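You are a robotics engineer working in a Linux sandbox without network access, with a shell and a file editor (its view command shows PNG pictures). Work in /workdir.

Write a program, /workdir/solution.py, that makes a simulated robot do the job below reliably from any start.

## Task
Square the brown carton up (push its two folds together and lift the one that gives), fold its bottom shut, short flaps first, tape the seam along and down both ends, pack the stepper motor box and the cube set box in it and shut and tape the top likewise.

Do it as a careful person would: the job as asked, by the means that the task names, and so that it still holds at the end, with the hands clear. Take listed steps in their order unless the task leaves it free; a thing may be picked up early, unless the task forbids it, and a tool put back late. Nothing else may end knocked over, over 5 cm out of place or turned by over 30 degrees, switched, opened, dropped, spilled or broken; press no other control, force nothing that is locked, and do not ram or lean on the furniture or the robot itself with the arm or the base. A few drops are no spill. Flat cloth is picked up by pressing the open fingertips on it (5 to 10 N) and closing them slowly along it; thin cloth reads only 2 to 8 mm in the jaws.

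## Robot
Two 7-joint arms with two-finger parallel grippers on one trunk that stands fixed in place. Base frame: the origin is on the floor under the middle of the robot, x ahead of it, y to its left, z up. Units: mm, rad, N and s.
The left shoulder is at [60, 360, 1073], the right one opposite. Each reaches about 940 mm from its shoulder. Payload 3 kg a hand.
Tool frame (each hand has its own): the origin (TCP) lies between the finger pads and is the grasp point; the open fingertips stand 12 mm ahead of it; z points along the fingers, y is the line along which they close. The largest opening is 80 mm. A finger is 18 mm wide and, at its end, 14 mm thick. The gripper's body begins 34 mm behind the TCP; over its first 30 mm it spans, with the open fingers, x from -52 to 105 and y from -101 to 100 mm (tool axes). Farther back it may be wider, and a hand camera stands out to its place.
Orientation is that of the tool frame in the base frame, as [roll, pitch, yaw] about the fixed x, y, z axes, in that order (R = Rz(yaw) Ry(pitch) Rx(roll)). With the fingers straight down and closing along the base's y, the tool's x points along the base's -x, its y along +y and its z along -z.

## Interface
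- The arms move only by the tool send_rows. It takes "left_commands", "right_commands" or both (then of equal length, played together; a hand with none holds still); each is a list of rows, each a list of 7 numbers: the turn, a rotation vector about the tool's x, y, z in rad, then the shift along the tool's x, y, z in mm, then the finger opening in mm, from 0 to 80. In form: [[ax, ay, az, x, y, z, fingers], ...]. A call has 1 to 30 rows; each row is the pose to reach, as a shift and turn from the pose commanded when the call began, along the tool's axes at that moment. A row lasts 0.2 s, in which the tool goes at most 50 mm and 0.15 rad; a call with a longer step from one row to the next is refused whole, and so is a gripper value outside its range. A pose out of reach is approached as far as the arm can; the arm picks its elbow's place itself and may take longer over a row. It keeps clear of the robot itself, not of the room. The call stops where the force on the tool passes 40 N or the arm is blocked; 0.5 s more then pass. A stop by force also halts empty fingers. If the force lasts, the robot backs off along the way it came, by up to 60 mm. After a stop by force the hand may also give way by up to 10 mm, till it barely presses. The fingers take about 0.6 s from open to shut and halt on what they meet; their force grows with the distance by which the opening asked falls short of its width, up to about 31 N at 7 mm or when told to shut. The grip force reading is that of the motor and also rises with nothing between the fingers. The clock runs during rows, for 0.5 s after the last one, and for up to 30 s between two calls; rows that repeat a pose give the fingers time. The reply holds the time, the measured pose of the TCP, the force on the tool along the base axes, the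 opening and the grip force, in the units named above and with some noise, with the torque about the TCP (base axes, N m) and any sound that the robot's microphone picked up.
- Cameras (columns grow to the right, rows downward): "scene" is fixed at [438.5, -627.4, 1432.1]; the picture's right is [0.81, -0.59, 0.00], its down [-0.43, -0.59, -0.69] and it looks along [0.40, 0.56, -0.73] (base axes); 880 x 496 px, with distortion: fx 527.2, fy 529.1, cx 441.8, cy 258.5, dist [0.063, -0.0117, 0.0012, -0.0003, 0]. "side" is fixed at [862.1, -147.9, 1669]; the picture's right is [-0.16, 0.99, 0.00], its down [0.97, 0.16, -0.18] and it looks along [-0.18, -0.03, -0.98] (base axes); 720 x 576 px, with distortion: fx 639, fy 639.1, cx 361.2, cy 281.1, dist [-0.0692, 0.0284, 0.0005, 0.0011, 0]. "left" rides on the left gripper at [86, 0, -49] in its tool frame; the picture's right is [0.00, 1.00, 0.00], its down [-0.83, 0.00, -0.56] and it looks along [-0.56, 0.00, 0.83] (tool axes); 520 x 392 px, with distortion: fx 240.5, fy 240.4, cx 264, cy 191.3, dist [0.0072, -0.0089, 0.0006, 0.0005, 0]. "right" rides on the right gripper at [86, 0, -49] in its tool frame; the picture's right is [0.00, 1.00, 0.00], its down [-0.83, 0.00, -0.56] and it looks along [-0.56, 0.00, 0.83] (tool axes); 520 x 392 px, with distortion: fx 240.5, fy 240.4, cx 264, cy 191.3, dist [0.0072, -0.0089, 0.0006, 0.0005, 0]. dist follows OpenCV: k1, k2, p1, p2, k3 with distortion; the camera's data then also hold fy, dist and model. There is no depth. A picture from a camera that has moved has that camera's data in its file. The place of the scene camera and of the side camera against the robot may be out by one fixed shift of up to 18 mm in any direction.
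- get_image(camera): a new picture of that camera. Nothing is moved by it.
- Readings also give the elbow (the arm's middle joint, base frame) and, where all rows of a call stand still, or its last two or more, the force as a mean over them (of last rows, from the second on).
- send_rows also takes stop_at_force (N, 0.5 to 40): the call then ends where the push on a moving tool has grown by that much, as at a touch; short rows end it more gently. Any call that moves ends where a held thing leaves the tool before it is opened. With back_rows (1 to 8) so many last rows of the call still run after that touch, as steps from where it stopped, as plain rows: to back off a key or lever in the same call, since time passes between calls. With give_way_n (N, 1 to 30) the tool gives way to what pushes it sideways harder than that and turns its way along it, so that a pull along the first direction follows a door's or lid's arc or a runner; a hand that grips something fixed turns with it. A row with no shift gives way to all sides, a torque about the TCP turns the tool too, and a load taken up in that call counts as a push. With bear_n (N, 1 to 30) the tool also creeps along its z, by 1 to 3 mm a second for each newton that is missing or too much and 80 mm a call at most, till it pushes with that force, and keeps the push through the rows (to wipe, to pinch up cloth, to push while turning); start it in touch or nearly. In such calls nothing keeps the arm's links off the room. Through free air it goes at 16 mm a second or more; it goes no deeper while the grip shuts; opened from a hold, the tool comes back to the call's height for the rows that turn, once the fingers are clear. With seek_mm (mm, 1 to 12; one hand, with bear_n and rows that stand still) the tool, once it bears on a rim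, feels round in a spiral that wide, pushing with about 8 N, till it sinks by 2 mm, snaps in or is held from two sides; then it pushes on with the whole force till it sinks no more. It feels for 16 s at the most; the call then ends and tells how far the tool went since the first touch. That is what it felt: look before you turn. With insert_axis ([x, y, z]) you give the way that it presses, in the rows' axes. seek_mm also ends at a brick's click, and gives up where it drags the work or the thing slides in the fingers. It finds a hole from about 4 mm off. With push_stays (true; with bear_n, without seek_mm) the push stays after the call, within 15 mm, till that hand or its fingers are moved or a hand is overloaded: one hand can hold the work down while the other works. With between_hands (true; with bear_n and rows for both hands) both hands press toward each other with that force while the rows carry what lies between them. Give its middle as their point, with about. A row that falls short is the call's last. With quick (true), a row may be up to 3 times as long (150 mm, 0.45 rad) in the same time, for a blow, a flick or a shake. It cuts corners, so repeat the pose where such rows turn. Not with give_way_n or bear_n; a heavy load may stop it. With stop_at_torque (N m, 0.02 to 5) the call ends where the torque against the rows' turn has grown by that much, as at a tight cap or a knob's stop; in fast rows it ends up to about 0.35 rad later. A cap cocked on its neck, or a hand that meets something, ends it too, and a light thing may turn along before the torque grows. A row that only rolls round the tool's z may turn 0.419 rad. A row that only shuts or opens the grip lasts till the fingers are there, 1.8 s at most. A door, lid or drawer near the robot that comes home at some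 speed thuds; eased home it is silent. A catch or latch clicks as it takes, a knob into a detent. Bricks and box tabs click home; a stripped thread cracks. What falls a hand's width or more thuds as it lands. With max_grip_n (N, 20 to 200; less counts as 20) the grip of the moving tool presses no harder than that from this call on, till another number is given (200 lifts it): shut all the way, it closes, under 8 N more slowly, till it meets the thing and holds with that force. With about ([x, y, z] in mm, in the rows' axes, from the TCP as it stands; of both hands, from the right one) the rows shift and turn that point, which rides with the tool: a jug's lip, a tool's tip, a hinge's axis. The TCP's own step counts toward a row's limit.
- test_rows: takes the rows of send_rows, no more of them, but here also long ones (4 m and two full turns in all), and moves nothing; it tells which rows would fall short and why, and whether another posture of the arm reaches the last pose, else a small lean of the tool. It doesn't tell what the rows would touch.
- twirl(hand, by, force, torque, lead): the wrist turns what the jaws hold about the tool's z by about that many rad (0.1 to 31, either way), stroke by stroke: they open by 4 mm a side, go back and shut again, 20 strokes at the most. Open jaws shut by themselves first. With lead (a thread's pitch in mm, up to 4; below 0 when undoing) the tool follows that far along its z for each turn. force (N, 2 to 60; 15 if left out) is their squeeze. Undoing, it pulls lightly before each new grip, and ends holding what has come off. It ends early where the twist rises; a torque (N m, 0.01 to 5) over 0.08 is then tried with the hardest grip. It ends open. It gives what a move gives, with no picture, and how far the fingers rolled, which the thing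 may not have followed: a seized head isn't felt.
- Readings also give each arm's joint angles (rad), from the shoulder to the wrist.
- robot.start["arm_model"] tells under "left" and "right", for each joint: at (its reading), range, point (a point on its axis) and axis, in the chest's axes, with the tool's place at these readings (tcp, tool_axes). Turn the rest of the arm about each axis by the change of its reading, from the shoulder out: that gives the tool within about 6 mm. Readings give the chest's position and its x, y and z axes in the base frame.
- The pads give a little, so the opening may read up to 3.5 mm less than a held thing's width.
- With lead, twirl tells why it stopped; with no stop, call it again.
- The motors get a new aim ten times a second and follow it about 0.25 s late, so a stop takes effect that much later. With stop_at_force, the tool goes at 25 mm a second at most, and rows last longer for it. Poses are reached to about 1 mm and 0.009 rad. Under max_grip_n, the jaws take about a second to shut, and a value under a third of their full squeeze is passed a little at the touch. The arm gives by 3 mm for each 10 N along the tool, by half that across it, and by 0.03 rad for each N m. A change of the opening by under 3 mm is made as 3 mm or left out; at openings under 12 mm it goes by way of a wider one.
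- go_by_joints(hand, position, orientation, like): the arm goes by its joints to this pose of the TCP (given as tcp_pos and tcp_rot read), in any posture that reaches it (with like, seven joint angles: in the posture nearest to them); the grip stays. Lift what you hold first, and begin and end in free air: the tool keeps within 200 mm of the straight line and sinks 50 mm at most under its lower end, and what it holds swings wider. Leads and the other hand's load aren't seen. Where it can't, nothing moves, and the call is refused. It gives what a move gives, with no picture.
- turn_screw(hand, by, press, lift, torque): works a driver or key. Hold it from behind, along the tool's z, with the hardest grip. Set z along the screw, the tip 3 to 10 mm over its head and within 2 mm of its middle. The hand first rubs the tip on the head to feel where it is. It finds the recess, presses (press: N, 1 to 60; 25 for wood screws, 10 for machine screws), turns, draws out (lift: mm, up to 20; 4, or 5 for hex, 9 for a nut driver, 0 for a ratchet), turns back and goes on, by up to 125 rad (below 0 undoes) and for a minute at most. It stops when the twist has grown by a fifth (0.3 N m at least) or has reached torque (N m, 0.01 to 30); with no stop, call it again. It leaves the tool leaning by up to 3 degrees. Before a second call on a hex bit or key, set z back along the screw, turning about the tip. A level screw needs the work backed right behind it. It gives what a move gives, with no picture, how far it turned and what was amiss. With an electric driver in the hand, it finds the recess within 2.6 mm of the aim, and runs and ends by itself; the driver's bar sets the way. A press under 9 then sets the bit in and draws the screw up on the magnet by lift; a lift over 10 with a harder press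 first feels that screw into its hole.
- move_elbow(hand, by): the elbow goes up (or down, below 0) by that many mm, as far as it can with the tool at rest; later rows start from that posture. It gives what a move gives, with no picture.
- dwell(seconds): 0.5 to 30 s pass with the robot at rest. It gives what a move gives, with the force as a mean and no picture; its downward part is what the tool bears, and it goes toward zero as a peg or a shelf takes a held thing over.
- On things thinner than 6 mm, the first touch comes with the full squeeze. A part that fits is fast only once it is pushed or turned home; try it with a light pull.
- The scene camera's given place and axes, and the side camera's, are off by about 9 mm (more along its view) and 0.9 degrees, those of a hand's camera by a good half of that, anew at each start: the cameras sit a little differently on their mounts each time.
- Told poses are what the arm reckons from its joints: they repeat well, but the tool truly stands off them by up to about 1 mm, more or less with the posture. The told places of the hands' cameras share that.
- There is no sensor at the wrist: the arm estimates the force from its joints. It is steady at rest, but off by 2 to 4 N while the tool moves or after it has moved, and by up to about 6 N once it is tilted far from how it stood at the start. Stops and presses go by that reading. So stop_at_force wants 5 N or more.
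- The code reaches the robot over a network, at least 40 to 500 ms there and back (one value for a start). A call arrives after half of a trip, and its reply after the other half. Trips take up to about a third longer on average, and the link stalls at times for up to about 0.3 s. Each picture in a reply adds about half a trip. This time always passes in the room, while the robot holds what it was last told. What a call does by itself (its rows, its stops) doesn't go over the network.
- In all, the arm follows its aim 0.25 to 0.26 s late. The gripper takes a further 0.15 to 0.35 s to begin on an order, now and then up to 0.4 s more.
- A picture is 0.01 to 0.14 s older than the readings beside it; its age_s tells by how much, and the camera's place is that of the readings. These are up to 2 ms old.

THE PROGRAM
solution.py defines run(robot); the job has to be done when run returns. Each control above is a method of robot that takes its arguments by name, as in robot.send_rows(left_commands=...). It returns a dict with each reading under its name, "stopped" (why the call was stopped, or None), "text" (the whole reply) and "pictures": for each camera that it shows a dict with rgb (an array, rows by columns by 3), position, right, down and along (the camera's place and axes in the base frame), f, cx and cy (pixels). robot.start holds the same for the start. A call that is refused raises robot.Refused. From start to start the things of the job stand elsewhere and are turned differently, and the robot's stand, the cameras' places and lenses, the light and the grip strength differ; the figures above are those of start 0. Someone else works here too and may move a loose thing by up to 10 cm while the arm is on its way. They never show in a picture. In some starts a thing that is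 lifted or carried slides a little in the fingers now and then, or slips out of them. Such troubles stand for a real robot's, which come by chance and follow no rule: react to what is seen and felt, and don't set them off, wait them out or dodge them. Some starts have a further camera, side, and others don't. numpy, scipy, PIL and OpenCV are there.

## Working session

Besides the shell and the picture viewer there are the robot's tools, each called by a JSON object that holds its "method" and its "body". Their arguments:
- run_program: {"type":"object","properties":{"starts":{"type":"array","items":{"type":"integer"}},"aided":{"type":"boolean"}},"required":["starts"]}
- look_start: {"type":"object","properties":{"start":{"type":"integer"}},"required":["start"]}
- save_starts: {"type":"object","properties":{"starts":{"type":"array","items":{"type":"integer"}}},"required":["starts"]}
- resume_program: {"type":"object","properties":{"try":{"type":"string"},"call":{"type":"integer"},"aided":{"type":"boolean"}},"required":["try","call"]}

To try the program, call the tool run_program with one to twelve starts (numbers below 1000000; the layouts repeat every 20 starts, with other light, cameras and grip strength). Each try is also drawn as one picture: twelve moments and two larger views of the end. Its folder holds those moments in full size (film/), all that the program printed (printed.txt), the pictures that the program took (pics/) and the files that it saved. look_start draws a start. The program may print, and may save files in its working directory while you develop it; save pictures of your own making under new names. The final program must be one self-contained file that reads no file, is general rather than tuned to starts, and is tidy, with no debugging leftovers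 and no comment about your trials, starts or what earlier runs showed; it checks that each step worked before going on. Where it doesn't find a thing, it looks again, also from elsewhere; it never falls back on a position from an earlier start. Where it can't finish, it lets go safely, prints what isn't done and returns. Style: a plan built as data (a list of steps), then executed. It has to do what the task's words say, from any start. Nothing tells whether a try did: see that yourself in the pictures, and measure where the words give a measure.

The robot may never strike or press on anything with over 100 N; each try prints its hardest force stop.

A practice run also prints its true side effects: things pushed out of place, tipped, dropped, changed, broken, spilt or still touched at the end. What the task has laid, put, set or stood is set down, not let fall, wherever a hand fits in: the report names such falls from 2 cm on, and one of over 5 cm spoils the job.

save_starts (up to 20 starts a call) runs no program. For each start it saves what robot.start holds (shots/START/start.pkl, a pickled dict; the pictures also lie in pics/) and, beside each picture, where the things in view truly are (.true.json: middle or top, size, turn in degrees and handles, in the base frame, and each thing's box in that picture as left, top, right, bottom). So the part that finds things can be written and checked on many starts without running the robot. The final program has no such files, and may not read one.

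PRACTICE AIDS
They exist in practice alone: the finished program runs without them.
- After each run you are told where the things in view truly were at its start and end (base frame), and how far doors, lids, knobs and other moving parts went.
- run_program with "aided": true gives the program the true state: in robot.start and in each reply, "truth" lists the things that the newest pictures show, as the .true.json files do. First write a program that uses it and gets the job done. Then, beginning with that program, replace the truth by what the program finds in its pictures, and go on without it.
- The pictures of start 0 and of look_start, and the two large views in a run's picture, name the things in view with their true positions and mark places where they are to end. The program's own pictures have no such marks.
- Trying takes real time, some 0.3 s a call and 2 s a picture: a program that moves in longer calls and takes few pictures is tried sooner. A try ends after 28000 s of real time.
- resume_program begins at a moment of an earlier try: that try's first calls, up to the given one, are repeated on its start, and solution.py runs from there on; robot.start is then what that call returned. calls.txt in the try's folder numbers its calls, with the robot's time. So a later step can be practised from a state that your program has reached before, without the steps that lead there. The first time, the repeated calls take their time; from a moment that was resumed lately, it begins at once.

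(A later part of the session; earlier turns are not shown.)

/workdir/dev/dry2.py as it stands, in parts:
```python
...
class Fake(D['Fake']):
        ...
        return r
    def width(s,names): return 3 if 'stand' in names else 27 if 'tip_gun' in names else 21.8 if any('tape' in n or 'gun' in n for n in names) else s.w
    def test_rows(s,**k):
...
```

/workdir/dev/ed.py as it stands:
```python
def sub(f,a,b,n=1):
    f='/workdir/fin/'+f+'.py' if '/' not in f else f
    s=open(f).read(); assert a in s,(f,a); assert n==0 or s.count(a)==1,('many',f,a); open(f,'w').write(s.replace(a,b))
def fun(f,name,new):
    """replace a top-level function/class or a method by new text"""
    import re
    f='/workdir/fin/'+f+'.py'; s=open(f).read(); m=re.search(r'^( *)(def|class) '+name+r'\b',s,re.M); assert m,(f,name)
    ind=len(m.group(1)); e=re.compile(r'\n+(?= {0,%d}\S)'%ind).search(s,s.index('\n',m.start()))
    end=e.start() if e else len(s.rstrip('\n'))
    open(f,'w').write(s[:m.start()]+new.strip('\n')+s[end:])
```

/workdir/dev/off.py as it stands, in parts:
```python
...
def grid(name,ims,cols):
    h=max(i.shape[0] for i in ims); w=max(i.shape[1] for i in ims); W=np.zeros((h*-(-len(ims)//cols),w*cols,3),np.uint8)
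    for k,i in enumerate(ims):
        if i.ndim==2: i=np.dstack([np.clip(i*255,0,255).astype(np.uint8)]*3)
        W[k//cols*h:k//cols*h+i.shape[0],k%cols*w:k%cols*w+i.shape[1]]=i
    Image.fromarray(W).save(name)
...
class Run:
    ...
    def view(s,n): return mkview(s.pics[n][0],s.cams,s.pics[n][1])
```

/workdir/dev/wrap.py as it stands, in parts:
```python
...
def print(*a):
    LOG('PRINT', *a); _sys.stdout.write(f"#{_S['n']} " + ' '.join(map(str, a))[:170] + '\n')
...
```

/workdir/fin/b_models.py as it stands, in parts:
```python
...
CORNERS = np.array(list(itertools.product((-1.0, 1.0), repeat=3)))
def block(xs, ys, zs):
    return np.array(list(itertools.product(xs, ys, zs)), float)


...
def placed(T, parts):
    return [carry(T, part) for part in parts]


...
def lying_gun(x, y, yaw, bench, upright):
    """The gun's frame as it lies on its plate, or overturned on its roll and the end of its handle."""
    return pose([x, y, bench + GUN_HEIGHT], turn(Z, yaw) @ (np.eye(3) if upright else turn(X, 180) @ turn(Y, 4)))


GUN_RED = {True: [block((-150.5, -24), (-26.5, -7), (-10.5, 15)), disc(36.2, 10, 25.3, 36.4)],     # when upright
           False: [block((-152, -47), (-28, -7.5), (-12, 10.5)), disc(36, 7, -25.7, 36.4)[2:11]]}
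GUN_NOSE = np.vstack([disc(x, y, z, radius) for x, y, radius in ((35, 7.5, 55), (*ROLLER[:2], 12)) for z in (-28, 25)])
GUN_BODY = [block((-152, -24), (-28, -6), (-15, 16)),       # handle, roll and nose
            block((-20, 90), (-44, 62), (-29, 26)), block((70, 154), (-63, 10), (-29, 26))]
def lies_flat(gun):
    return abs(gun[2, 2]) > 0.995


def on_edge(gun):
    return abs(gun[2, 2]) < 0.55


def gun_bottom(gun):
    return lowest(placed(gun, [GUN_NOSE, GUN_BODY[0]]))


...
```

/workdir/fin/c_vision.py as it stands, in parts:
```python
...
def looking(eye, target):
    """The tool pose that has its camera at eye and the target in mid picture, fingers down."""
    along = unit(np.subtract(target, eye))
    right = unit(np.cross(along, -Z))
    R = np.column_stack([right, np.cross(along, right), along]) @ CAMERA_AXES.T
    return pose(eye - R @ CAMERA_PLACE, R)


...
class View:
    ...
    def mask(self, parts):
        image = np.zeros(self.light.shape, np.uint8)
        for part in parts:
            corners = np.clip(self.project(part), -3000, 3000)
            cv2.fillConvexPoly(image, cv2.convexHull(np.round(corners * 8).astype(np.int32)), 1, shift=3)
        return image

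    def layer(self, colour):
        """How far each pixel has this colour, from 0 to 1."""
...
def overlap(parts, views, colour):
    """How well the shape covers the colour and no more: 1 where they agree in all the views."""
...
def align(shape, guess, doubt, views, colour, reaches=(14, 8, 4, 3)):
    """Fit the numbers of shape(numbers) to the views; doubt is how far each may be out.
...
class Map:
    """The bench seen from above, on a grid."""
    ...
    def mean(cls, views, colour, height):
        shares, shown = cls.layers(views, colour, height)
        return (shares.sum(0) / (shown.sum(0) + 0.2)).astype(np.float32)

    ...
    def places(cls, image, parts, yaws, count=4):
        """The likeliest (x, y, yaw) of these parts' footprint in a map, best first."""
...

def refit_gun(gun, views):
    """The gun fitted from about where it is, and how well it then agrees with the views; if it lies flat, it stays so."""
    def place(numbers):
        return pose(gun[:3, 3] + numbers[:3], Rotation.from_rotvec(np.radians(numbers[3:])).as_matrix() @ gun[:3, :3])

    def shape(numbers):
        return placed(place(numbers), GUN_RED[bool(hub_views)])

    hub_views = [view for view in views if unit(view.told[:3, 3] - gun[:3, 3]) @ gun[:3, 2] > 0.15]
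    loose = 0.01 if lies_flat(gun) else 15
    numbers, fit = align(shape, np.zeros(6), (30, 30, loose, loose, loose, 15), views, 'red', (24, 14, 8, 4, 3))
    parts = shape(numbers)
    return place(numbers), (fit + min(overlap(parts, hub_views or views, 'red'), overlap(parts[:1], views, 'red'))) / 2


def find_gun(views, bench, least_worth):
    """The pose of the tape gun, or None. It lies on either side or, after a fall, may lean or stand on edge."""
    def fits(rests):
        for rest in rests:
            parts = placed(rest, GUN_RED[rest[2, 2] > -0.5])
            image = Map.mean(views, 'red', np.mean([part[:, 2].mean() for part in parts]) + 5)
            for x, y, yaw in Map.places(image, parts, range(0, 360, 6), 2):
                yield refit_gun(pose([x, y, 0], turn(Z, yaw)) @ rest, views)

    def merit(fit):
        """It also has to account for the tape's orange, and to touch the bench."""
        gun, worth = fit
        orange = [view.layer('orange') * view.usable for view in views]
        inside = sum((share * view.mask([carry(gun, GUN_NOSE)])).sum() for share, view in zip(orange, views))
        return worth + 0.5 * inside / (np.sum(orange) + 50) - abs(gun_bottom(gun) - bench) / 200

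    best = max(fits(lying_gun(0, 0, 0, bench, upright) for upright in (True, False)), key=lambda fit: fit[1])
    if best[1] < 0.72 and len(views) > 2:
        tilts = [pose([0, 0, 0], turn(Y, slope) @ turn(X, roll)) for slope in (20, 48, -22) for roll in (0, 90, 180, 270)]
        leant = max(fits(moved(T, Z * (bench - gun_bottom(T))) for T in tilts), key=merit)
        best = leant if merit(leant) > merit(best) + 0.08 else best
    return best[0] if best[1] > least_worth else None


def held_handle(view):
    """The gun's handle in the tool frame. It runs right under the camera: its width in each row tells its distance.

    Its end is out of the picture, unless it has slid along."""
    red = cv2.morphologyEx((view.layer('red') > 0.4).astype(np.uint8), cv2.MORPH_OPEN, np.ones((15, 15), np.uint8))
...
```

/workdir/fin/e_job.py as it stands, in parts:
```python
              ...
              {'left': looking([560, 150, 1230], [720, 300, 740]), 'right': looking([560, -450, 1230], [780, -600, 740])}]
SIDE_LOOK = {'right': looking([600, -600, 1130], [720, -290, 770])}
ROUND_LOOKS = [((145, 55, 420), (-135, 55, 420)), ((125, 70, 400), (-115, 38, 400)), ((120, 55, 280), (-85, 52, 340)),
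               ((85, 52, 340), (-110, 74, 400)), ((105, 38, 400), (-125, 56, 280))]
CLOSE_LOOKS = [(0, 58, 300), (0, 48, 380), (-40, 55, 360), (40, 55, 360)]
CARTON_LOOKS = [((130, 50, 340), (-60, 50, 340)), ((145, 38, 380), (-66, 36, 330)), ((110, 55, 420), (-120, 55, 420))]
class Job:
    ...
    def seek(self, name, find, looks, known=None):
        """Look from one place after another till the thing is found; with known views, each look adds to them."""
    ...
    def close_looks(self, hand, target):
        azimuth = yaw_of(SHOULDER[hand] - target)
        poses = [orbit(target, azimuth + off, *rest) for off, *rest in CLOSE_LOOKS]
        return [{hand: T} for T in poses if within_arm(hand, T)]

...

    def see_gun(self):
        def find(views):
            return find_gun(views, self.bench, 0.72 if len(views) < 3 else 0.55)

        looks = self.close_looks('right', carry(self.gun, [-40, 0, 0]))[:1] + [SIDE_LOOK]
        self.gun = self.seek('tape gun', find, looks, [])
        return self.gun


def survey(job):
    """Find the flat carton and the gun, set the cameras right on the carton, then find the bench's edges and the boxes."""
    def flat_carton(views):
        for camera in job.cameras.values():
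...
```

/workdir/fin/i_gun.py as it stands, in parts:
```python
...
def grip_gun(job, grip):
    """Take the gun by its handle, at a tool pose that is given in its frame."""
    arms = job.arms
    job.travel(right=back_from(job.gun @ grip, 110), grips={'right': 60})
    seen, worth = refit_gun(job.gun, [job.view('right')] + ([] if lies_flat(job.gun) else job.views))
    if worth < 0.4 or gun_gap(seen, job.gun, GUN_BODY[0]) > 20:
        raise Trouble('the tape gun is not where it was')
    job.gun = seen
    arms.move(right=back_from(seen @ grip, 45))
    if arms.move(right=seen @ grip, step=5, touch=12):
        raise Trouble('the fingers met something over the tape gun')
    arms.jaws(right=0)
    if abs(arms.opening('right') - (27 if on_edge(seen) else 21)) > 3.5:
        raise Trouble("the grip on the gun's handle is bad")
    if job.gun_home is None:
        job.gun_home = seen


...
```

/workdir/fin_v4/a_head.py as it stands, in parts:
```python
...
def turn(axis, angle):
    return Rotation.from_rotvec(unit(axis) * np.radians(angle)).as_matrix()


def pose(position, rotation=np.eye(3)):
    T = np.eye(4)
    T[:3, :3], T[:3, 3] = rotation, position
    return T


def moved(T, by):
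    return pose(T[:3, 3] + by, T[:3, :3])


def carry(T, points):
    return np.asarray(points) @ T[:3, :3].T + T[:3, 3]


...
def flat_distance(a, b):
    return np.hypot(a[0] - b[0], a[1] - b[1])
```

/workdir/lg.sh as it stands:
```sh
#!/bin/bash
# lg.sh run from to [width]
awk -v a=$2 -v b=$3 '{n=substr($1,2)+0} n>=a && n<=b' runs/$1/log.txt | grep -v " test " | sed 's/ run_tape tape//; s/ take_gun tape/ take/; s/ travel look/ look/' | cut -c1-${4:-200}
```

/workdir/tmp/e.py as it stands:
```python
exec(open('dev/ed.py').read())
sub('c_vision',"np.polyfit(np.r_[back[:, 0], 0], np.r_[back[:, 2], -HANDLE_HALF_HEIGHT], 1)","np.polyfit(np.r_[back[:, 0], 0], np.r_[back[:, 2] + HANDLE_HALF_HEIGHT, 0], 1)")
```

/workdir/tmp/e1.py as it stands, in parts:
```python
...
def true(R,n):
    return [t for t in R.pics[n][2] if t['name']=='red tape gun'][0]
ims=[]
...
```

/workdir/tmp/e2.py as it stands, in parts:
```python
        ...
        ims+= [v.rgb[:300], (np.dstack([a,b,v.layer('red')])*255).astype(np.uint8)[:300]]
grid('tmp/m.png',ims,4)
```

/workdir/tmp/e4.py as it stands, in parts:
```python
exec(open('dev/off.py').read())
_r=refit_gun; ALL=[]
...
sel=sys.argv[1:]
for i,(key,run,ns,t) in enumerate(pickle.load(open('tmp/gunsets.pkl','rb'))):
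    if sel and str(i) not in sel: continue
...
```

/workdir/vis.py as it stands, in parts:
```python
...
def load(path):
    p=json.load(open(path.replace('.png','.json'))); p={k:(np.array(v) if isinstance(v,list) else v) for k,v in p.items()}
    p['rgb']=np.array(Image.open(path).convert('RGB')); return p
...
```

View /workdir/runs/046_start24/film.png

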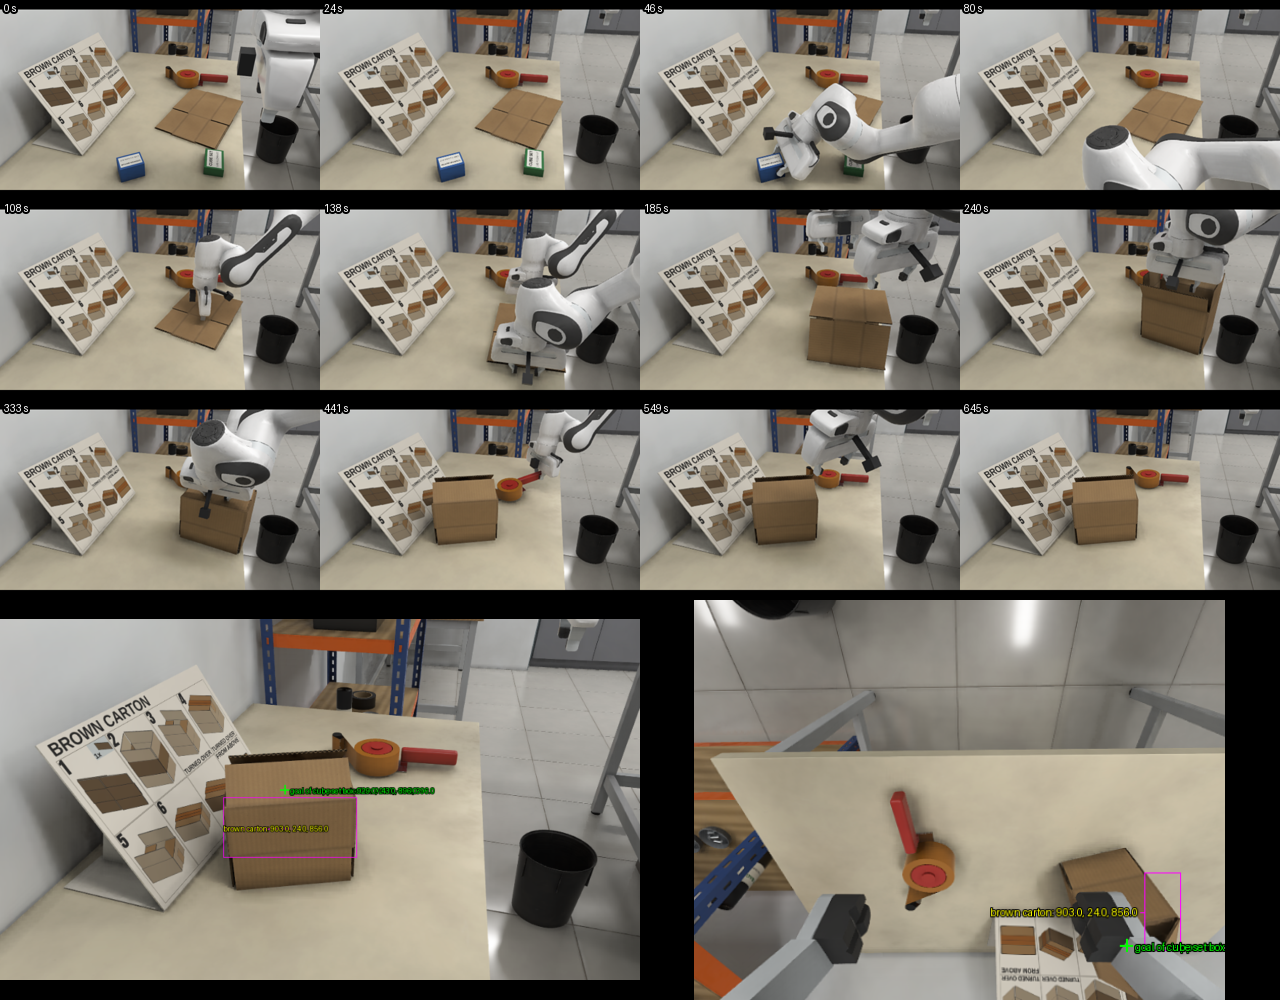

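```bash
cd /workdir && F='s/l\[[^r]*r\[/r[/; s/C\[[^G]*G\[/G[/; s/Cfront[^G]*G\[/G[/; s/ T\[[-0-9.,]*\] *$//; s/ e\[[^]]*\]//'; ./lg.sh 046_start31 198 325 400 | grep -E "pic right|find_gun|refit_gun|PRINT|draw_gun|STOP|jaws grip|run_tape|take" | sed "$F" | cut -c1-150; python - <<'E'
exec(open('dev/off.py').read())
ims=[]
for run,lo in (('046_start27',195),('046_start37',372),('046_start31',209)):
    R=Run(run)
    ns=[n for n in R.pics if n>lo and 'right' in R.pics[n][0]][:4]
    for n in ns:
        im=R.view(n).rgb.copy(); cv2.putText(im,f'{run[4:]} {n}',(5,20),0,.6,(255,255,0),2); ims.append(im)
grid('tmp/m.png',ims,4)
E
```

```text
#198 453s  jaws grip_gun take r[699,-453,769] F[-3,1,1] o21.8 
#199 pic right take  inhand[-43.6,18.3,7.4] G[739,-427,769] y11.0
#200 461s  take r[693,-299,966] F[-3,-0,-5] o21.8
#201 463s  take r[698,-276,965] F[-4,-2,-1] o0.0 T[0.41,-0.42,-0.38] STOP stopped in row 5 (right hand): the held thing left the tool; the commanded p
#201 PRINT Trouble (tape the bottom): stopped in row 5 (right hand): the held thing left the tool.
#210 pic right look see_carton  G[725,-248,824] y-118.0 t90
#213 pic right look see_gun ready_gun  G[725,-248,824] y-118.0 t90
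#213 = find_gun None 0.4s
#217 pic right look see_gun ready_gun  G[725,-248,824] y-118.0 t90
#217 = find_gun None 0.4s
#221 pic right look see_gun ready_gun  G[725,-248,824] y-118.0 t90
#221 = find_gun T[721.9,-245.9,826.3] y-117.3 z-39.1 3.2s
#226 pic right grip_gun shift_gun tip_gun bring_gun rea  G[725,-248,824] y-118.0 t90
#226 = refit_gun (T[708.9,-253.5,838.1] y-118.4 z-35.4 0.53) 0.1s
#226 PRINT Trouble (ready the gun for the bottom): the tape gun is not where it was.
#234 pic right look see_carton  G[725,-248,824] y-118.0 t90
#237 pic right look see_gun ready_gun  G[725,-248,824] y-118.0 t90
#237 = find_gun None 0.4s
#240 pic right look see_gun ready_gun  G[725,-248,824] y-118.0 t90
#240 = find_gun None 0.4s
#244 pic right look see_gun ready_gun  G[725,-248,824] y-118.0 t90
#244 = find_gun T[713.1,-249.2,832.8] y-119.1 z-38.5 3.5s
#249 pic right grip_gun shift_gun tip_gun bring_gun rea  G[725,-248,824] y-118.0 t90
#249 = refit_gun (T[721.6,-247.4,825.8] y-118.6 z-38.6 0.57) 0.1s
#252 562s  jaws grip_gun shift_gun tip_gun bring_gu r[758,-194,898] F[-2,0,-1] o39.3
#252 PRINT Trouble (ready the gun for the bottom): the grip on the gun's handle is bad.
#261 pic right look see_carton  G[725,-248,824] y-120.0 t90
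#264 pic right look see_gun ready_gun  G[725,-248,824] y-120.0 t90
#264 = find_gun None 0.4s
#267 pic right look see_gun ready_gun  G[725,-248,824] y-120.0 t90
#267 = find_gun None 0.4s
#271 pic right look see_gun ready_gun  G[725,-248,824] y-120.0 t90
#271 = find_gun T[714.8,-248.6,832.1] y-120.1 z-38.8 4.1s
#276 pic right grip_gun shift_gun tip_gun bring_gun rea  G[725,-248,824] y-120.0 t90
#276 = refit_gun (T[704.5,-252.7,842.9] y-125.5 z-29.8 0.57) 0.1s
#279 615s  jaws grip_gun shift_gun tip_gun bring_gu r[754,-196,904] F[-0,-0,-1] o35.2
#279 PRINT Trouble (ready the gun for the bottom): the grip on the gun's handle is bad.
#288 pic right look see_carton  G[764,-183,789] y-139.0 t90
#291 pic right look see_gun ready_gun  G[764,-183,789] y-139.0 t90
#291 = find_gun None 0.4s
#294 pic right look see_gun ready_gun  G[764,-183,789] y-139.0 t90
#294 = find_gun None 0.5s
#298 pic right look see_gun ready_gun  G[764,-183,789] y-139.0 t90
#298 = find_gun T[764,-170.6,811.9] y-138.0 z20.9 3.5s
#300 PRINT Trouble (ready the gun for the bottom): the right hand cannot get at the tape gun.
#307 pic right look see_carton  G[764,-183,789] y-139.0 t90
#310 pic right look see_gun ready_gun  G[764,-183,789] y-139.0 t90
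#310 = find_gun None 0.3s
#313 pic right look see_gun ready_gun  G[764,-183,789] y-139.0 t90
#313 = find_gun None 0.6s
#317 pic right look see_gun ready_gun  G[764,-183,789] y-139.0 t90
#317 = find_gun None 4.6s
#321 pic right look see_gun ready_gun  G[764,-183,789] y-139.0 t90
#321 = find_gun None 4.7s
#325 pic right look see_gun ready_gun  Cfront[700,20,856] y175.0 t90 b(53,94,53,96) S[798,347,765] y0.0 Q[596,346,755] y180.0
#325 = find_gun None 5.9s
#325 PRINT Trouble (ready the gun for the bottom): the tape gun is not to be seen.
```

View /workdir/tmp/m.png

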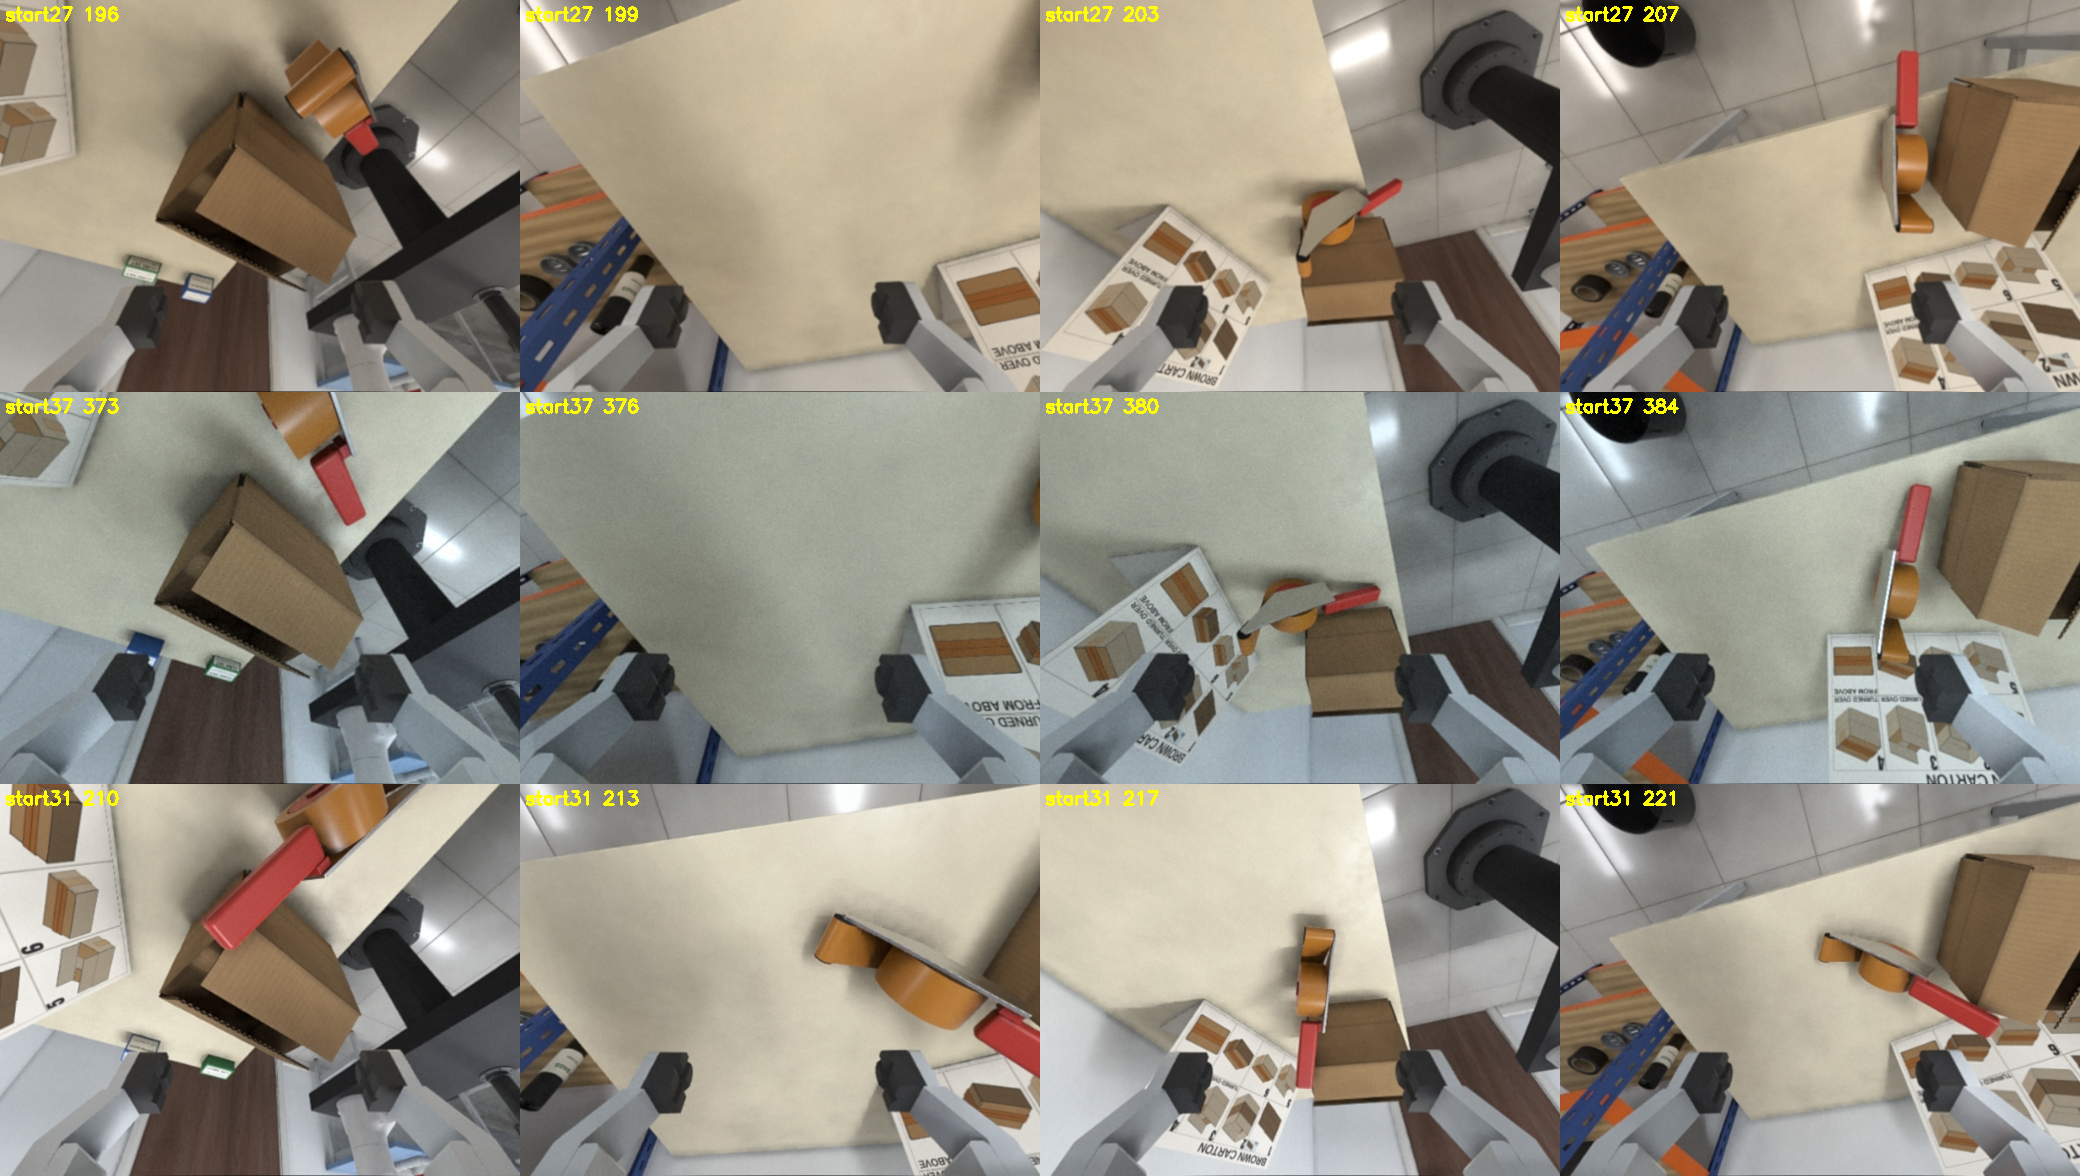

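```bash
cd /workdir && cat > tmp/e3.py <<'E'
exec(open('dev/off.py').read())
import re
out=[]
for d in ['runs/044_start14']+sorted(glob.glob('runs/04[5-9]_*')):
    cur=[]; R=None
    for l in open(f'{d}/log.txt'):
        m=re.match(r'#(\d+) pic (\w+) (.*)',l)
        if m:
            if 'see_gun' in m[3]: cur.append(int(m[1]))
            else: cur=[]
        if '= find_gun' in l and len(cur)>=3:
            R=R or Run(d); ts=[t for n in cur for t in R.pics[n][2] if t['name']=='red tape gun']
            if ts and not any(o[1]==d[5:] and np.linalg.norm(np.subtract(o[3]['centre'],ts[0]['centre']))<12 for o in out):
                out.append((0,d[5:],cur[:4],ts[0])); print(len(out)-1,d[5:],cur,ts[0]['centre'],ts[0]['yaw'],ts[0]['tilt'],ts[0]['handles']) if '046' in d else 0
        if '= find_gun T' in l: cur=[]
pickle.dump(out,open('tmp/gunsets.pkl','wb'))
E
python tmp/e3.py; cat > tmp/e5.py <<'E'
exec(open('dev/off.py').read())
def truepose(t,roll):
    d=np.array(t['handles'][0])-t['centre']
    best=min(((np.linalg.norm(Rm@[-93,-17,0]-d),i,Rm) for i,s in enumerate(np.arange(-60,60,.5)) for Rm in [turn(Z,t['yaw'])@turn(Y,s)@turn(X,roll)]),key=lambda a:a[0])
    return pose(t['centre'],best[2])
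def handle(x0,x1,y,hy,z,hz,c):
    return np.array([[x,y+a*p,z+b*q] for x in (x0,x1) for a in (-1,1) for b in (-1,1) for p,q in ((hy,hz-c),(hy-c,hz))])
for i,(_,run,ns,t) in enumerate(pickle.load(open('tmp/gunsets.pkl','rb'))):
    if t['tilt']!=90 or '046' not in run: continue
    R=Run('runs/'+run); vs=[R.view(n) for n in range(ns[0]-4,ns[-1]+8) if n in R.pics and 'right' in R.pics[n][0] and any(x['name']=='red tape gun' and x['centre']==t['centre'] for x in R.pics[n][2])]
    T=truepose(t,-90)
    def shape(p): return [carry(T@pose(0,Rotation.from_rotvec(np.radians([0,p[7],p[8]])).as_matrix()),handle(*p[:7]))]
    p,fit=align(shape,[-153,-24,-17,10.5,0,16,3,0,0],[5,5,5,3,5,3,.01,1,1],vs,'red',(8,4,3,3))
    print(i,len(vs),p,'%.2f'%fit)
E
python tmp/e5.py
```

```text
22 046_start20 [210, 214, 217, 218] [627.0, -254.0, 827.0] 166.0 90 [[675.0, -266.0, 908.0]]
23 046_start26 [218, 222, 225, 226] [775.0, -246.0, 789.0] 169.0 90 [[867.0, -263.0, 772.0]]
24 046_start26 [249, 253, 256, 257] [730.0, -272.0, 789.0] 146.0 90 [[808.0, -324.0, 772.0]]
25 046_start27 [199, 203, 206, 207] [647.0, -225.0, 781.0] -18.0 90 [[564.0, -198.0, 743.0]]
26 046_start28 [385, 389, 392, 393] [639.0, -270.0, 827.0] 164.0 90 [[686.0, -283.0, 908.0]]
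27 046_start31 [213, 217, 220, 221] [725.0, -248.0, 824.0] -118.0 90 [[754.0, -193.0, 896.0]]
28 046_start31 [291, 294, 297, 298] [764.0, -183.0, 789.0] -139.0 90 [[835.0, -122.0, 772.0]]
29 046_start37 [376, 380, 383, 384] [723.0, -250.0, 789.0] -24.0 90 [[637.0, -212.0, 772.0]]
30 046_start39 [248, 252, 255, 256] [660.0, -210.0, 789.0] 173.0 90 [[753.0, -222.0, 772.0]]
22 5 [-150.55  -25.21  -17.99   10.05   -0.32   16.14    3.      0.11    0.52] 0.81
23 4 [-152.08  -23.23  -15.32   10.16   -2.4    14.68    3.      0.11   -0.53] 0.67
24 4 [-151.12  -21.78  -19.88    8.35   -0.27   16.47    3.     -0.3    -1.32] 0.88
25 5 [-149.47  -24.09  -18.51    9.81   -0.28   15.9     3.      0.18   -0.33] 0.75
26 5 [-150.76  -24.24  -17.17    9.73   -0.44   15.85    3.     -0.26   -0.05] 0.84
27 5 [-152.71  -25.72  -19.82    9.15   -0.9    15.87    3.      0.59   -0.33] 0.86
28 4 [-150.5   -21.62  -19.89    6.91    0.14   15.88    3.      0.22   -0.68] 0.71
29 5 [-151.25  -25.41  -16.81    8.87    0.44   16.05    3.     -0.21   -0.63] 0.88
30 5 [-148.79  -21.07  -19.79    9.69   -0.5    16.37    3.     -0.11   -0.58] 0.90
```

```bash
cd /workdir && python - <<'E'
exec(open('dev/ed.py').read())
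sub('b_models',"GUN_NOSE = ","HANDLE_MIDDLE = np.array([-87.5, -17.5, 0.0])\nGUN_HANDLE = HANDLE_MIDDLE + np.vstack([CORNERS * (63.5, 10, 13), CORNERS * (63.5, 7, 16)])\nGUN_NOSE = ")
sub('b_models',"[GUN_NOSE, GUN_BODY[0]]","[GUN_NOSE, GUN_HANDLE]")
sub('b_models',"block((-152, -24), (-28, -6), (-15, 16))","block((-152, -24), (-28, -6), (-16, 16))")
sub('i_gun',"(27 if on_edge(seen) else 21)) > 3.5","(34 if on_edge(seen) else 21)) > 3.5")
sub('dev/dry2.py',"27 if 'tip_gun'","34 if 'tip_gun'")
fun('c_vision','refit_gun','''def refit_gun(gun, views):
    """The gun fitted from about where it is, and how well it then agrees with the views.

    If it lies flat, it stays so; if not, its handle alone is fitted, which shows from all sides."""
    def place(numbers):
        shift = pose(numbers[:3], Rotation.from_rotvec(np.radians(numbers[3:])).as_matrix())
        return pose(middle) @ shift @ moved(gun, -middle)

    def shape(numbers):
        return placed(place(numbers), red)

    middle = carry(gun, HANDLE_MIDDLE)
    red, loose = (GUN_RED[gun[2, 2] > 0], 0.01) if lies_flat(gun) else ([GUN_HANDLE], 15)
    numbers, fit = align(shape, np.zeros(6), (30, 30, loose, loose, loose, 15), views, 'red', (24, 14, 8, 4, 3))
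    parts = shape(numbers)
    return place(numbers), (fit + min(overlap(parts, views, 'red'), overlap(parts[:1], views, 'red'))) / 2
''')
fun('c_vision','find_gun','''def find_gun(views, bench, least_worth):
    """The pose of the tape gun, or None. It lies on either side or, after a fall, may lean or stand on edge."""
    def best_fit(rests):
        fits = []
        for rest in rests:
            parts = placed(rest, GUN_RED[rest[2, 2] > 0] if lies_flat(rest) else [GUN_HANDLE])
            image = Map.mean(views, 'red', np.mean([part[:, 2].mean() for part in parts]) + 5)
            fits += [refit_gun(pose([x, y, 0], turn(Z, yaw)) @ rest, views)
                     for x, y, yaw in Map.places(image, parts, range(0, 360 if lies_flat(rest) else 180, 6), 2)]
        return max(fits, key=lambda fit: fit[1])

    def likeness(gun):
        """Its nose has to account for the tape's orange, and it has to touch the bench."""
        orange = [view.layer('orange') * view.usable for view in views]
        inside = sum((share * view.mask([carry(gun, GUN_NOSE)])).sum() for share, view in zip(orange, views))
        return inside / (np.sum(orange) + 50) - abs(gun_bottom(gun) - bench) / 200

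    gun, worth = best_fit(lying_gun(0, 0, 0, bench, upright) for upright in (True, False))
    if worth < 0.72 and len(views) > 2:
        handle, merit = best_fit(pose(Z * (bench + height), turn(Y, slope) @ turn(X, roll)) @ pose(-HANDLE_MIDDLE)
                                 for height in (25, 70, 115, 160) for slope in (-30, 30) for roll in (0, 90))
        ways_round = [handle @ pose(HANDLE_MIDDLE, np.diag(signs)) @ pose(-HANDLE_MIDDLE)
                      for signs in CORNERS if signs.prod() > 0]
        leaning_gun = max(ways_round, key=likeness)
        if merit + likeness(leaning_gun) > worth + likeness(gun) + 0.15:
            gun, worth = leaning_gun, merit
    return gun if worth > least_worth else None
''')
E
cat > tmp/e4.py <<'E'
exec(open('dev/off.py').read())
_r=refit_gun; ALL=[]
def refit_gun(g,v):
    r=_r(g,v); ALL.append(r); return r
sel=sys.argv[1:]
for i,(key,run,ns,t) in enumerate(pickle.load(open('tmp/gunsets.pkl','rb'))):
    if sel and str(i) not in sel: continue
    R=Run('runs/'+run); vs=[R.view(n) for n in ns]; ALL.clear(); t0=time.time()
    g=find_gun(vs,740,0); w=max([w for a,w in ALL if np.linalg.norm(carry(a,HANDLE_MIDDLE)-carry(g,HANDLE_MIDDLE))<.01])
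    err=lambda g:(np.linalg.norm(g[:3,3]-t['centre']),np.linalg.norm(carry(g,[-93,-17,0])-t['handles'][0]))
    print(i,run[4:],'tilt',t['tilt'],'got %.0f'%np.degrees(np.arccos(g[2,2])),'err %.0f %.0f'%err(g),'w %.2f'%w,'flatw %.2f'%max(a[1] for a in ALL[:4]),'bottom %.0f'%(gun_bottom(g)-740),'%.1fs'%(time.time()-t0))
E
python tmp/e4.py
```

```text
0 start14 tilt 0 got 83 err 123 273 w 0.82 flatw 0.33 bottom 12 2.7s
1 start14 tilt 31 got 0 err 601 764 w 0.00 flatw 0.00 bottom 1 1.6s
2 start0 tilt 90 got 97 err 3 2 w 0.88 flatw 0.27 bottom -1 2.7s
3 start12 tilt 90 got 98 err 5 2 w 0.87 flatw 0.29 bottom -2 2.6s
4 start12 tilt 90 got 85 err 38 11 w 0.70 flatw 0.35 bottom -11 2.6s
5 start14 tilt 90 got 92 err 22 25 w 0.72 flatw 0.49 bottom -18 2.6s
6 start14 tilt 90 got 90 err 7 2 w 0.81 flatw 0.45 bottom 2 2.7s
7 start14 tilt 90 got 92 err 5 2 w 0.84 flatw 0.36 bottom 2 2.7s
8 start17 tilt 90 got 95 err 4 2 w 0.86 flatw 0.44 bottom -2 2.8s
9 start19 tilt 29 got 33 err 1 2 w 0.87 flatw 0.38 bottom -7 2.9s
10 start19 tilt 34 got 37 err 3 6 w 0.84 flatw 0.34 bottom -13 3.0s
11 start4 tilt 30 got 32 err 2 0 w 0.86 flatw 0.30 bottom -8 3.1s
12 start4 tilt 0 got 0 err 1 1 w 0.90 flatw 0.90 bottom 1 0.4s
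13 start5 tilt 90 got 93 err 3 2 w 0.87 flatw 0.29 bottom 2 3.4s
14 start5 tilt 90 got 94 err 18 11 w 0.71 flatw 0.40 bottom 5 3.3s
15 start6 tilt 0 got 0 err 1 1 w 0.87 flatw 0.87 bottom 1 0.4s
16 start6 tilt 155 got 135 err 30 50 w 0.81 flatw 0.42 bottom -11 3.1s
17 start7 tilt 0 got 0 err 2 2 w 0.68 flatw 0.68 bottom 1 3.3s
18 start7 tilt 90 got 97 err 4 1 w 0.87 flatw 0.43 bottom 1 3.3s
19 start7 tilt 90 got 79 err 43 18 w 0.77 flatw 0.41 bottom -15 3.2s
20 start8 tilt 90 got 96 err 3 1 w 0.86 flatw 0.17 bottom -0 3.1s
21 start8 tilt 90 got 82 err 42 16 w 0.70 flatw 0.44 bottom -13 3.3s
22 start20 tilt 90 got 92 err 2 2 w 0.89 flatw 0.21 bottom 2 3.8s
23 start26 tilt 90 got 87 err 3 5 w 0.74 flatw 0.49 bottom -4 4.0s
24 start26 tilt 90 got 95 err 2 2 w 0.83 flatw 0.47 bottom -1 3.9s
25 start27 tilt 90 got 90 err 2 2 w 0.79 flatw 0.34 bottom -37 3.6s
26 start28 tilt 90 got 96 err 4 1 w 0.88 flatw 0.23 bottom -1 3.4s
27 start31 tilt 90 got 94 err 1 1 w 0.87 flatw 0.31 bottom 0 3.4s
28 start31 tilt 90 got 99 err 25 15 w 0.58 flatw 0.36 bottom 8 3.4s
29 start37 tilt 90 got 145 err 34 5 w 0.64 flatw 0.37 bottom -2 3.4s
30 start39 tilt 90 got 96 err 6 3 w 0.59 flatw 0.38 bottom 1 3.5s
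```

```bash
cd /workdir && python - <<'E'
exec(open('dev/ed.py').read())
fun('c_vision','find_gun','''def find_gun(views, bench, least_worth):
    """The pose of the tape gun, or None. It lies on either side or, after a fall, may lean or stand on edge."""
    def fits(rest):
        parts = placed(rest, GUN_RED[rest[2, 2] > 0] if lies_flat(rest) else [GUN_HANDLE])
        image = Map.mean(views, 'red', np.mean([part[:, 2].mean() for part in parts]) + 5)
        return [refit_gun(pose([x, y, 0], turn(Z, yaw)) @ rest, views)
                for x, y, yaw in Map.places(image, parts, range(0, 360 if lies_flat(rest) else 180, 6), 2)]

    def merit(fit):
        """Its nose also has to account for the tape's orange, and it has to touch the bench."""
        gun, worth = fit
        inside = sum((share * view.mask([carry(gun, GUN_NOSE)])).sum() for share, view in zip(orange, views))
        return worth + 0.25 * lies_flat(gun) + inside / (np.sum(orange) + 50) - abs(gun_bottom(gun) - bench) / 200

    orange = [view.layer('orange') * view.usable for view in views]
    found = [fit for upright in (True, False) for fit in fits(lying_gun(0, 0, 0, bench, upright))]
    gun, worth = max(found, key=lambda fit: fit[1])
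    if worth < 0.72 and len(views) > 2:
        ways_round = [pose(HANDLE_MIDDLE, np.diag(signs)) @ pose(-HANDLE_MIDDLE) for signs in CORNERS if signs.prod() > 0]
        for height, slope, roll in itertools.product((25, 70, 115, 160), (-30, 30), (0, 90)):
            rest = pose(Z * (bench + height), turn(Y, slope) @ turn(X, roll)) @ pose(-HANDLE_MIDDLE)
            found += [(handle @ way, worth) for handle, worth in fits(rest) for way in ways_round]
        gun, worth = max(found, key=merit)
    return gun if worth > least_worth else None
''')
fun('e_job','see_gun','''    def see_gun(self):
        """Find the gun; if it has moved, look again from close by."""
        def find(views):
            return find_gun(views, self.bench, 0.72 if len(views) < 3 else 0.5)

        for _ in range(3):
            expected = self.gun
            self.gun = self.seek('tape gun', find, self.close_looks('right', carry(expected, [-40, 0, 0])), [])
            if flat_distance(self.gun[:3, 3], expected[:3, 3]) < 50:
                break
        return self.gun
''')
sub('e_job',"SIDE_LOOK = {'right': looking([600, -600, 1130], [720, -290, 770])}\n","")
sub('e_job',"CLOSE_LOOKS = [(0, 58, 300), (0, 48, 380), (-40, 55, 360), (40, 55, 360)]","CLOSE_LOOKS = [(0, 58, 300), (50, 50, 340), (-50, 55, 340), (0, 48, 380)]")
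E
python tmp/e4.py 2>&1 | cut -c1-80; grep -n "CLOSE_LOOKS\|close_looks" fin/*.py; python - <<'E'
import pickle
for o in pickle.load(open('/workdir/tmp/gunsets.pkl','rb'))[:2]: print(o)
E
```

```text
0 start14 tilt 0 got 83 err 123 273 w 0.82 flatw 0.33 bottom 12 3.5s
1 start14 tilt 31 got 0 err 601 764 w 0.00 flatw 0.00 bottom 1 2.2s
2 start0 tilt 90 got 97 err 3 2 w 0.88 flatw 0.27 bottom -1 3.4s
3 start12 tilt 90 got 98 err 5 2 w 0.87 flatw 0.29 bottom -2 3.4s
4 start12 tilt 90 got 88 err 37 9 w 0.69 flatw 0.35 bottom -8 3.5s
5 start14 tilt 90 got 87 err 20 23 w 0.72 flatw 0.49 bottom -16 3.4s
6 start14 tilt 90 got 88 err 6 1 w 0.81 flatw 0.45 bottom 1 3.2s
7 start14 tilt 90 got 86 err 2 1 w 0.83 flatw 0.36 bottom 0 3.4s
8 start17 tilt 90 got 95 err 4 1 w 0.86 flatw 0.44 bottom -1 3.6s
9 start19 tilt 29 got 33 err 1 2 w 0.87 flatw 0.38 bottom -7 3.5s
10 start19 tilt 34 got 36 err 1 1 w 0.82 flatw 0.34 bottom -3 3.4s
11 start4 tilt 30 got 32 err 2 1 w 0.86 flatw 0.30 bottom -8 3.4s
12 start4 tilt 0 got 0 err 1 1 w 0.90 flatw 0.90 bottom 1 0.5s
13 start5 tilt 90 got 93 err 3 2 w 0.87 flatw 0.29 bottom 2 3.6s
14 start5 tilt 90 got 79 err 5 4 w 0.69 flatw 0.40 bottom -4 3.4s
15 start6 tilt 0 got 0 err 1 1 w 0.87 flatw 0.87 bottom 1 0.4s
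16 start6 tilt 155 got 135 err 30 50 w 0.81 flatw 0.42 bottom -11 3.2s
17 start7 tilt 0 got 0 err 2 2 w 0.68 flatw 0.68 bottom 1 3.3s
18 start7 tilt 90 got 96 err 4 1 w 0.87 flatw 0.43 bottom 0 3.3s
19 start7 tilt 90 got 86 err 61 20 w 0.69 flatw 0.41 bottom 12 3.5s
20 start8 tilt 90 got 95 err 3 1 w 0.86 flatw 0.17 bottom -0 3.2s
21 start8 tilt 90 got 70 err 12 12 w 0.67 flatw 0.44 bottom -10 3.4s
22 start20 tilt 90 got 92 err 2 2 w 0.89 flatw 0.21 bottom 2 3.9s
23 start26 tilt 90 got 89 err 6 2 w 0.74 flatw 0.49 bottom -0 3.7s
24 start26 tilt 90 got 95 err 2 2 w 0.83 flatw 0.47 bottom -1 3.8s
25 start27 tilt 90 got 90 err 2 2 w 0.79 flatw 0.34 bottom -37 3.6s
26 start28 tilt 90 got 96 err 4 1 w 0.88 flatw 0.23 bottom -1 3.6s
27 start31 tilt 90 got 94 err 1 1 w 0.87 flatw 0.31 bottom 0 3.7s
28 start31 tilt 90 got 155 err 33 14 w 0.53 flatw 0.36 bottom -1 3.6s
29 start37 tilt 90 got 80 err 8 3 w 0.62 flatw 0.37 bottom -0 3.6s
30 start39 tilt 90 got 91 err 6 3 w 0.59 flatw 0.38 bottom 2 3.7s
fin/e_job.py:8:CLOSE_LOOKS = [(0, 58, 300), (50, 50, 340), (-50, 55, 340), (0, 48, 380)]
fin/e_job.py:90:    def close_looks(self, hand, target):
fin/e_job.py:92:        poses = [orbit(target, azimuth + off, *rest) for off, *rest in CLOSE_LOOKS]
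fin/e_job.py:114:        looks = self.close_looks('left' if old.y > -30 else 'right', np.array([old.x, old.y, self.bench + 20]))
fin/e_job.py:125:            self.gun = self.seek('tape gun', find, self.close_looks('right', carry(expected, [-40, 0, 0])), [])
(0, '044_start14', [215, 219, 222], {'name': 'red tape gun', 'centre': [707.0, -319.0, 769.0], 'size': [307.0, 125.0, 58.0], 'yaw': -85.0, 'tilt': 0, 'foot_top_z': [740.0, 798.0], 'handles': [[681.0, -227.0, 769.0]]})
(0, '044_start14', [494, 497, 500], {'name': 'red tape gun', 'centre': [665.0, -250.0, 804.0], 'size': [307.0, 125.0, 58.0], 'yaw': -90.0, 'tilt': 31, 'foot_top_z': [700.0, 908.0], 'handles': [[649.0, -166.0, 845.0]]})
```

```bash
cd /workdir && F='s/l\[[^r]*r\[/r[/; s/C\[[^G]*G\[/G[/; s/Cfront[^G]*G\[/G[/; s/ T\[[-0-9.,]*\] *$//'; ./lg.sh 046_start37 303 362 400 | grep -E "pic right|find_gun|refit_gun|PRINT|draw_gun|STOP|shift_gun|flip" | sed "$F" | cut -c1-190; ./lg.sh 046_start28 300 365 400 | grep -E "find_gun T|refit_gun|PRINT|draw_gun|STOP|release_gun" | sed "$F" | cut -c1-150
```

```text
#303 pic right look see_carton  G[658,-193,769] y178.0
#306 pic right look see_gun ready_gun  G[658,-193,769] y178.0
#306 = find_gun None 0.4s
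#310 pic right look see_gun ready_gun  C[683.5,-75.5,856] y168.0 t90 w87 b(53,-,-,-) S[794,303,765] y180.0 Q[595,302,755] y0.0
#310 = find_gun T[657.1,-192,768.2] y177.5 z0.0 0.5s
#314 728s  travel draw_gun bring_gun ready_gun r[586,-208,848] e[-0.1,-0,-0.5] F[2,-3,-1] o29.9
#315 732s  draw_gun bring_gun ready_gun r[586,-207,809] e[-0.1,0.6,6.8] F[0,-1,20] o29.9
#316 735s  draw_gun bring_gun ready_gun r[599,-284,809] e[-0.1,2.4,6.8] F[-1,5,18] o29.7
#320 pic right look see_gun bring_gun ready_gun  G[670,-270,769] y178.0
#320 = find_gun T[670.8,-269.1,768.2] y178.3 z-0.0 0.4s
#325 750s  travel grip_gun shift_gun bring_gun read r[805,-256,878] e[-0.4,0,-0.2] F[1,-1,0] o59.9
#326 pic right grip_gun shift_gun bring_gun ready_gun  G[670,-270,769] y178.0
#326 = refit_gun (T[671.2,-268.3,768.2] y178.0 z-0.0 0.84) 0.1s
#327 752s  grip_gun shift_gun bring_gun ready_gun r[806,-257,813] e[0.1,-0.6,0.1] F[-0,-1,1] o59.9 
#328 755s  grip_gun shift_gun bring_gun ready_gun r[806,-256,768] e[0.1,0.3,-0] F[2,0,2] o59.9
#329 758s  jaws grip_gun shift_gun bring_gun ready_ r[806,-256,768] e[-0.1,0.1,-0.2] F[1,-0,2] o22.0
#330 765s  shift_gun bring_gun ready_gun r[689,-552,782] e[-0.1,0.5,-0.3] F[1,1,-1] o22.0
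#331 766s  shift_gun bring_gun ready_gun r[682,-569,783] e[5.6,14.3,1] F[2,-2,-3] o22.0 right hand out of reach, approached as far as the arm can: row 2 (row 2: joint 1, 7 at its end (1 is a
#331 PRINT Trouble (ready the gun for the bottom): a pose is out of reach.
#340 pic right look see_carton  C[683.5,-75.5,856] y168.0 t90 w87 b(53,96,53,95) S[794,303,765] y180.0 Q[595,302,755] y0.0
#343 pic right look see_gun ready_gun  C[683.5,-75.5,856] y168.0 t90 w87 b(53,96,53,95) S[794,303,765] y180.0 Q[595,302,755] y0.0
#343 = find_gun None 0.5s
#347 pic right look see_gun ready_gun  G[815,-593,769] y-13.0
#347 = find_gun T[816.7,-591.5,768.2] y-13.1 z0.0 0.5s
#357 pic right grip_gun take  G[815,-593,769] y-13.0
#357 = refit_gun (T[815.5,-593.6,768.2] y-12.9 z0.0 0.88) 0.0s
#361 pic right take  inhand[-45.6,17.7,7.6] G[815,-593,769] y-13.0
#303 = find_gun T[674.6,-287.7,769] y133.5 z4.0 0.5s
#309 = refit_gun (T[674.3,-285.6,769] y133.1 z4.0 0.81) 0.1s
#315 676s  release_gun shift_gun bring_gun ready_gu r[657,-462,768] e[0.2,1.5,2.5] F[1,1,4] o22.0
#316 680s  jaws release_gun shift_gun bring_gun rea r[657,-462,768] e[0,1.6,2.9] F[0,-2,0] o60.1 
#317 681s  release_gun shift_gun bring_gun ready_gu r[657,-437,871] e[0,-0.6,-0.5] F[1,-1,-2] o60.1
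#321 = find_gun T[639.7,-521,769] y-90.1 z4.0 0.5s
#326 = refit_gun (T[640.9,-522.9,769] y-89.6 z4.0 0.87) 0.0s
#334 723s  release_gun flip_gun bring_gun ready_gun r[656,-675,770] e[0,-0,1] F[0,-0,1] o22.0 
#335 725s  jaws release_gun flip_gun bring_gun read r[656,-675,770] e[0.1,0.2,0.1] F[-0,0,1] o60.1 
#336 726s  release_gun flip_gun bring_gun ready_gun r[656,-716,871] e[-0.1,0.3,-0.1] F[-0,0,-0] o60.1 
#340 = find_gun T[640.1,-531.2,769] y89.6 z-0.0 0.5s
#345 = refit_gun (T[640.1,-530.8,769] y89.8 z-0.0 0.93) 0.0s
#350 755s  release_gun shift_gun bring_gun ready_gu r[710,-534,770] e[0.2,-0.4,0.4] F[-1,-1,-1] o22.0 
#351 758s  jaws release_gun shift_gun bring_gun rea r[710,-534,769] e[-0.4,-0.3,-0.1] F[0,-1,1] o60.1 
#352 759s  release_gun shift_gun bring_gun ready_gu r[692,-540,877] e[-0.3,0.8,-0.6] F[0,-1,-1] o60.1 
#356 = find_gun T[760.3,-494.4,769] y22.8 z0.0 0.4s
```

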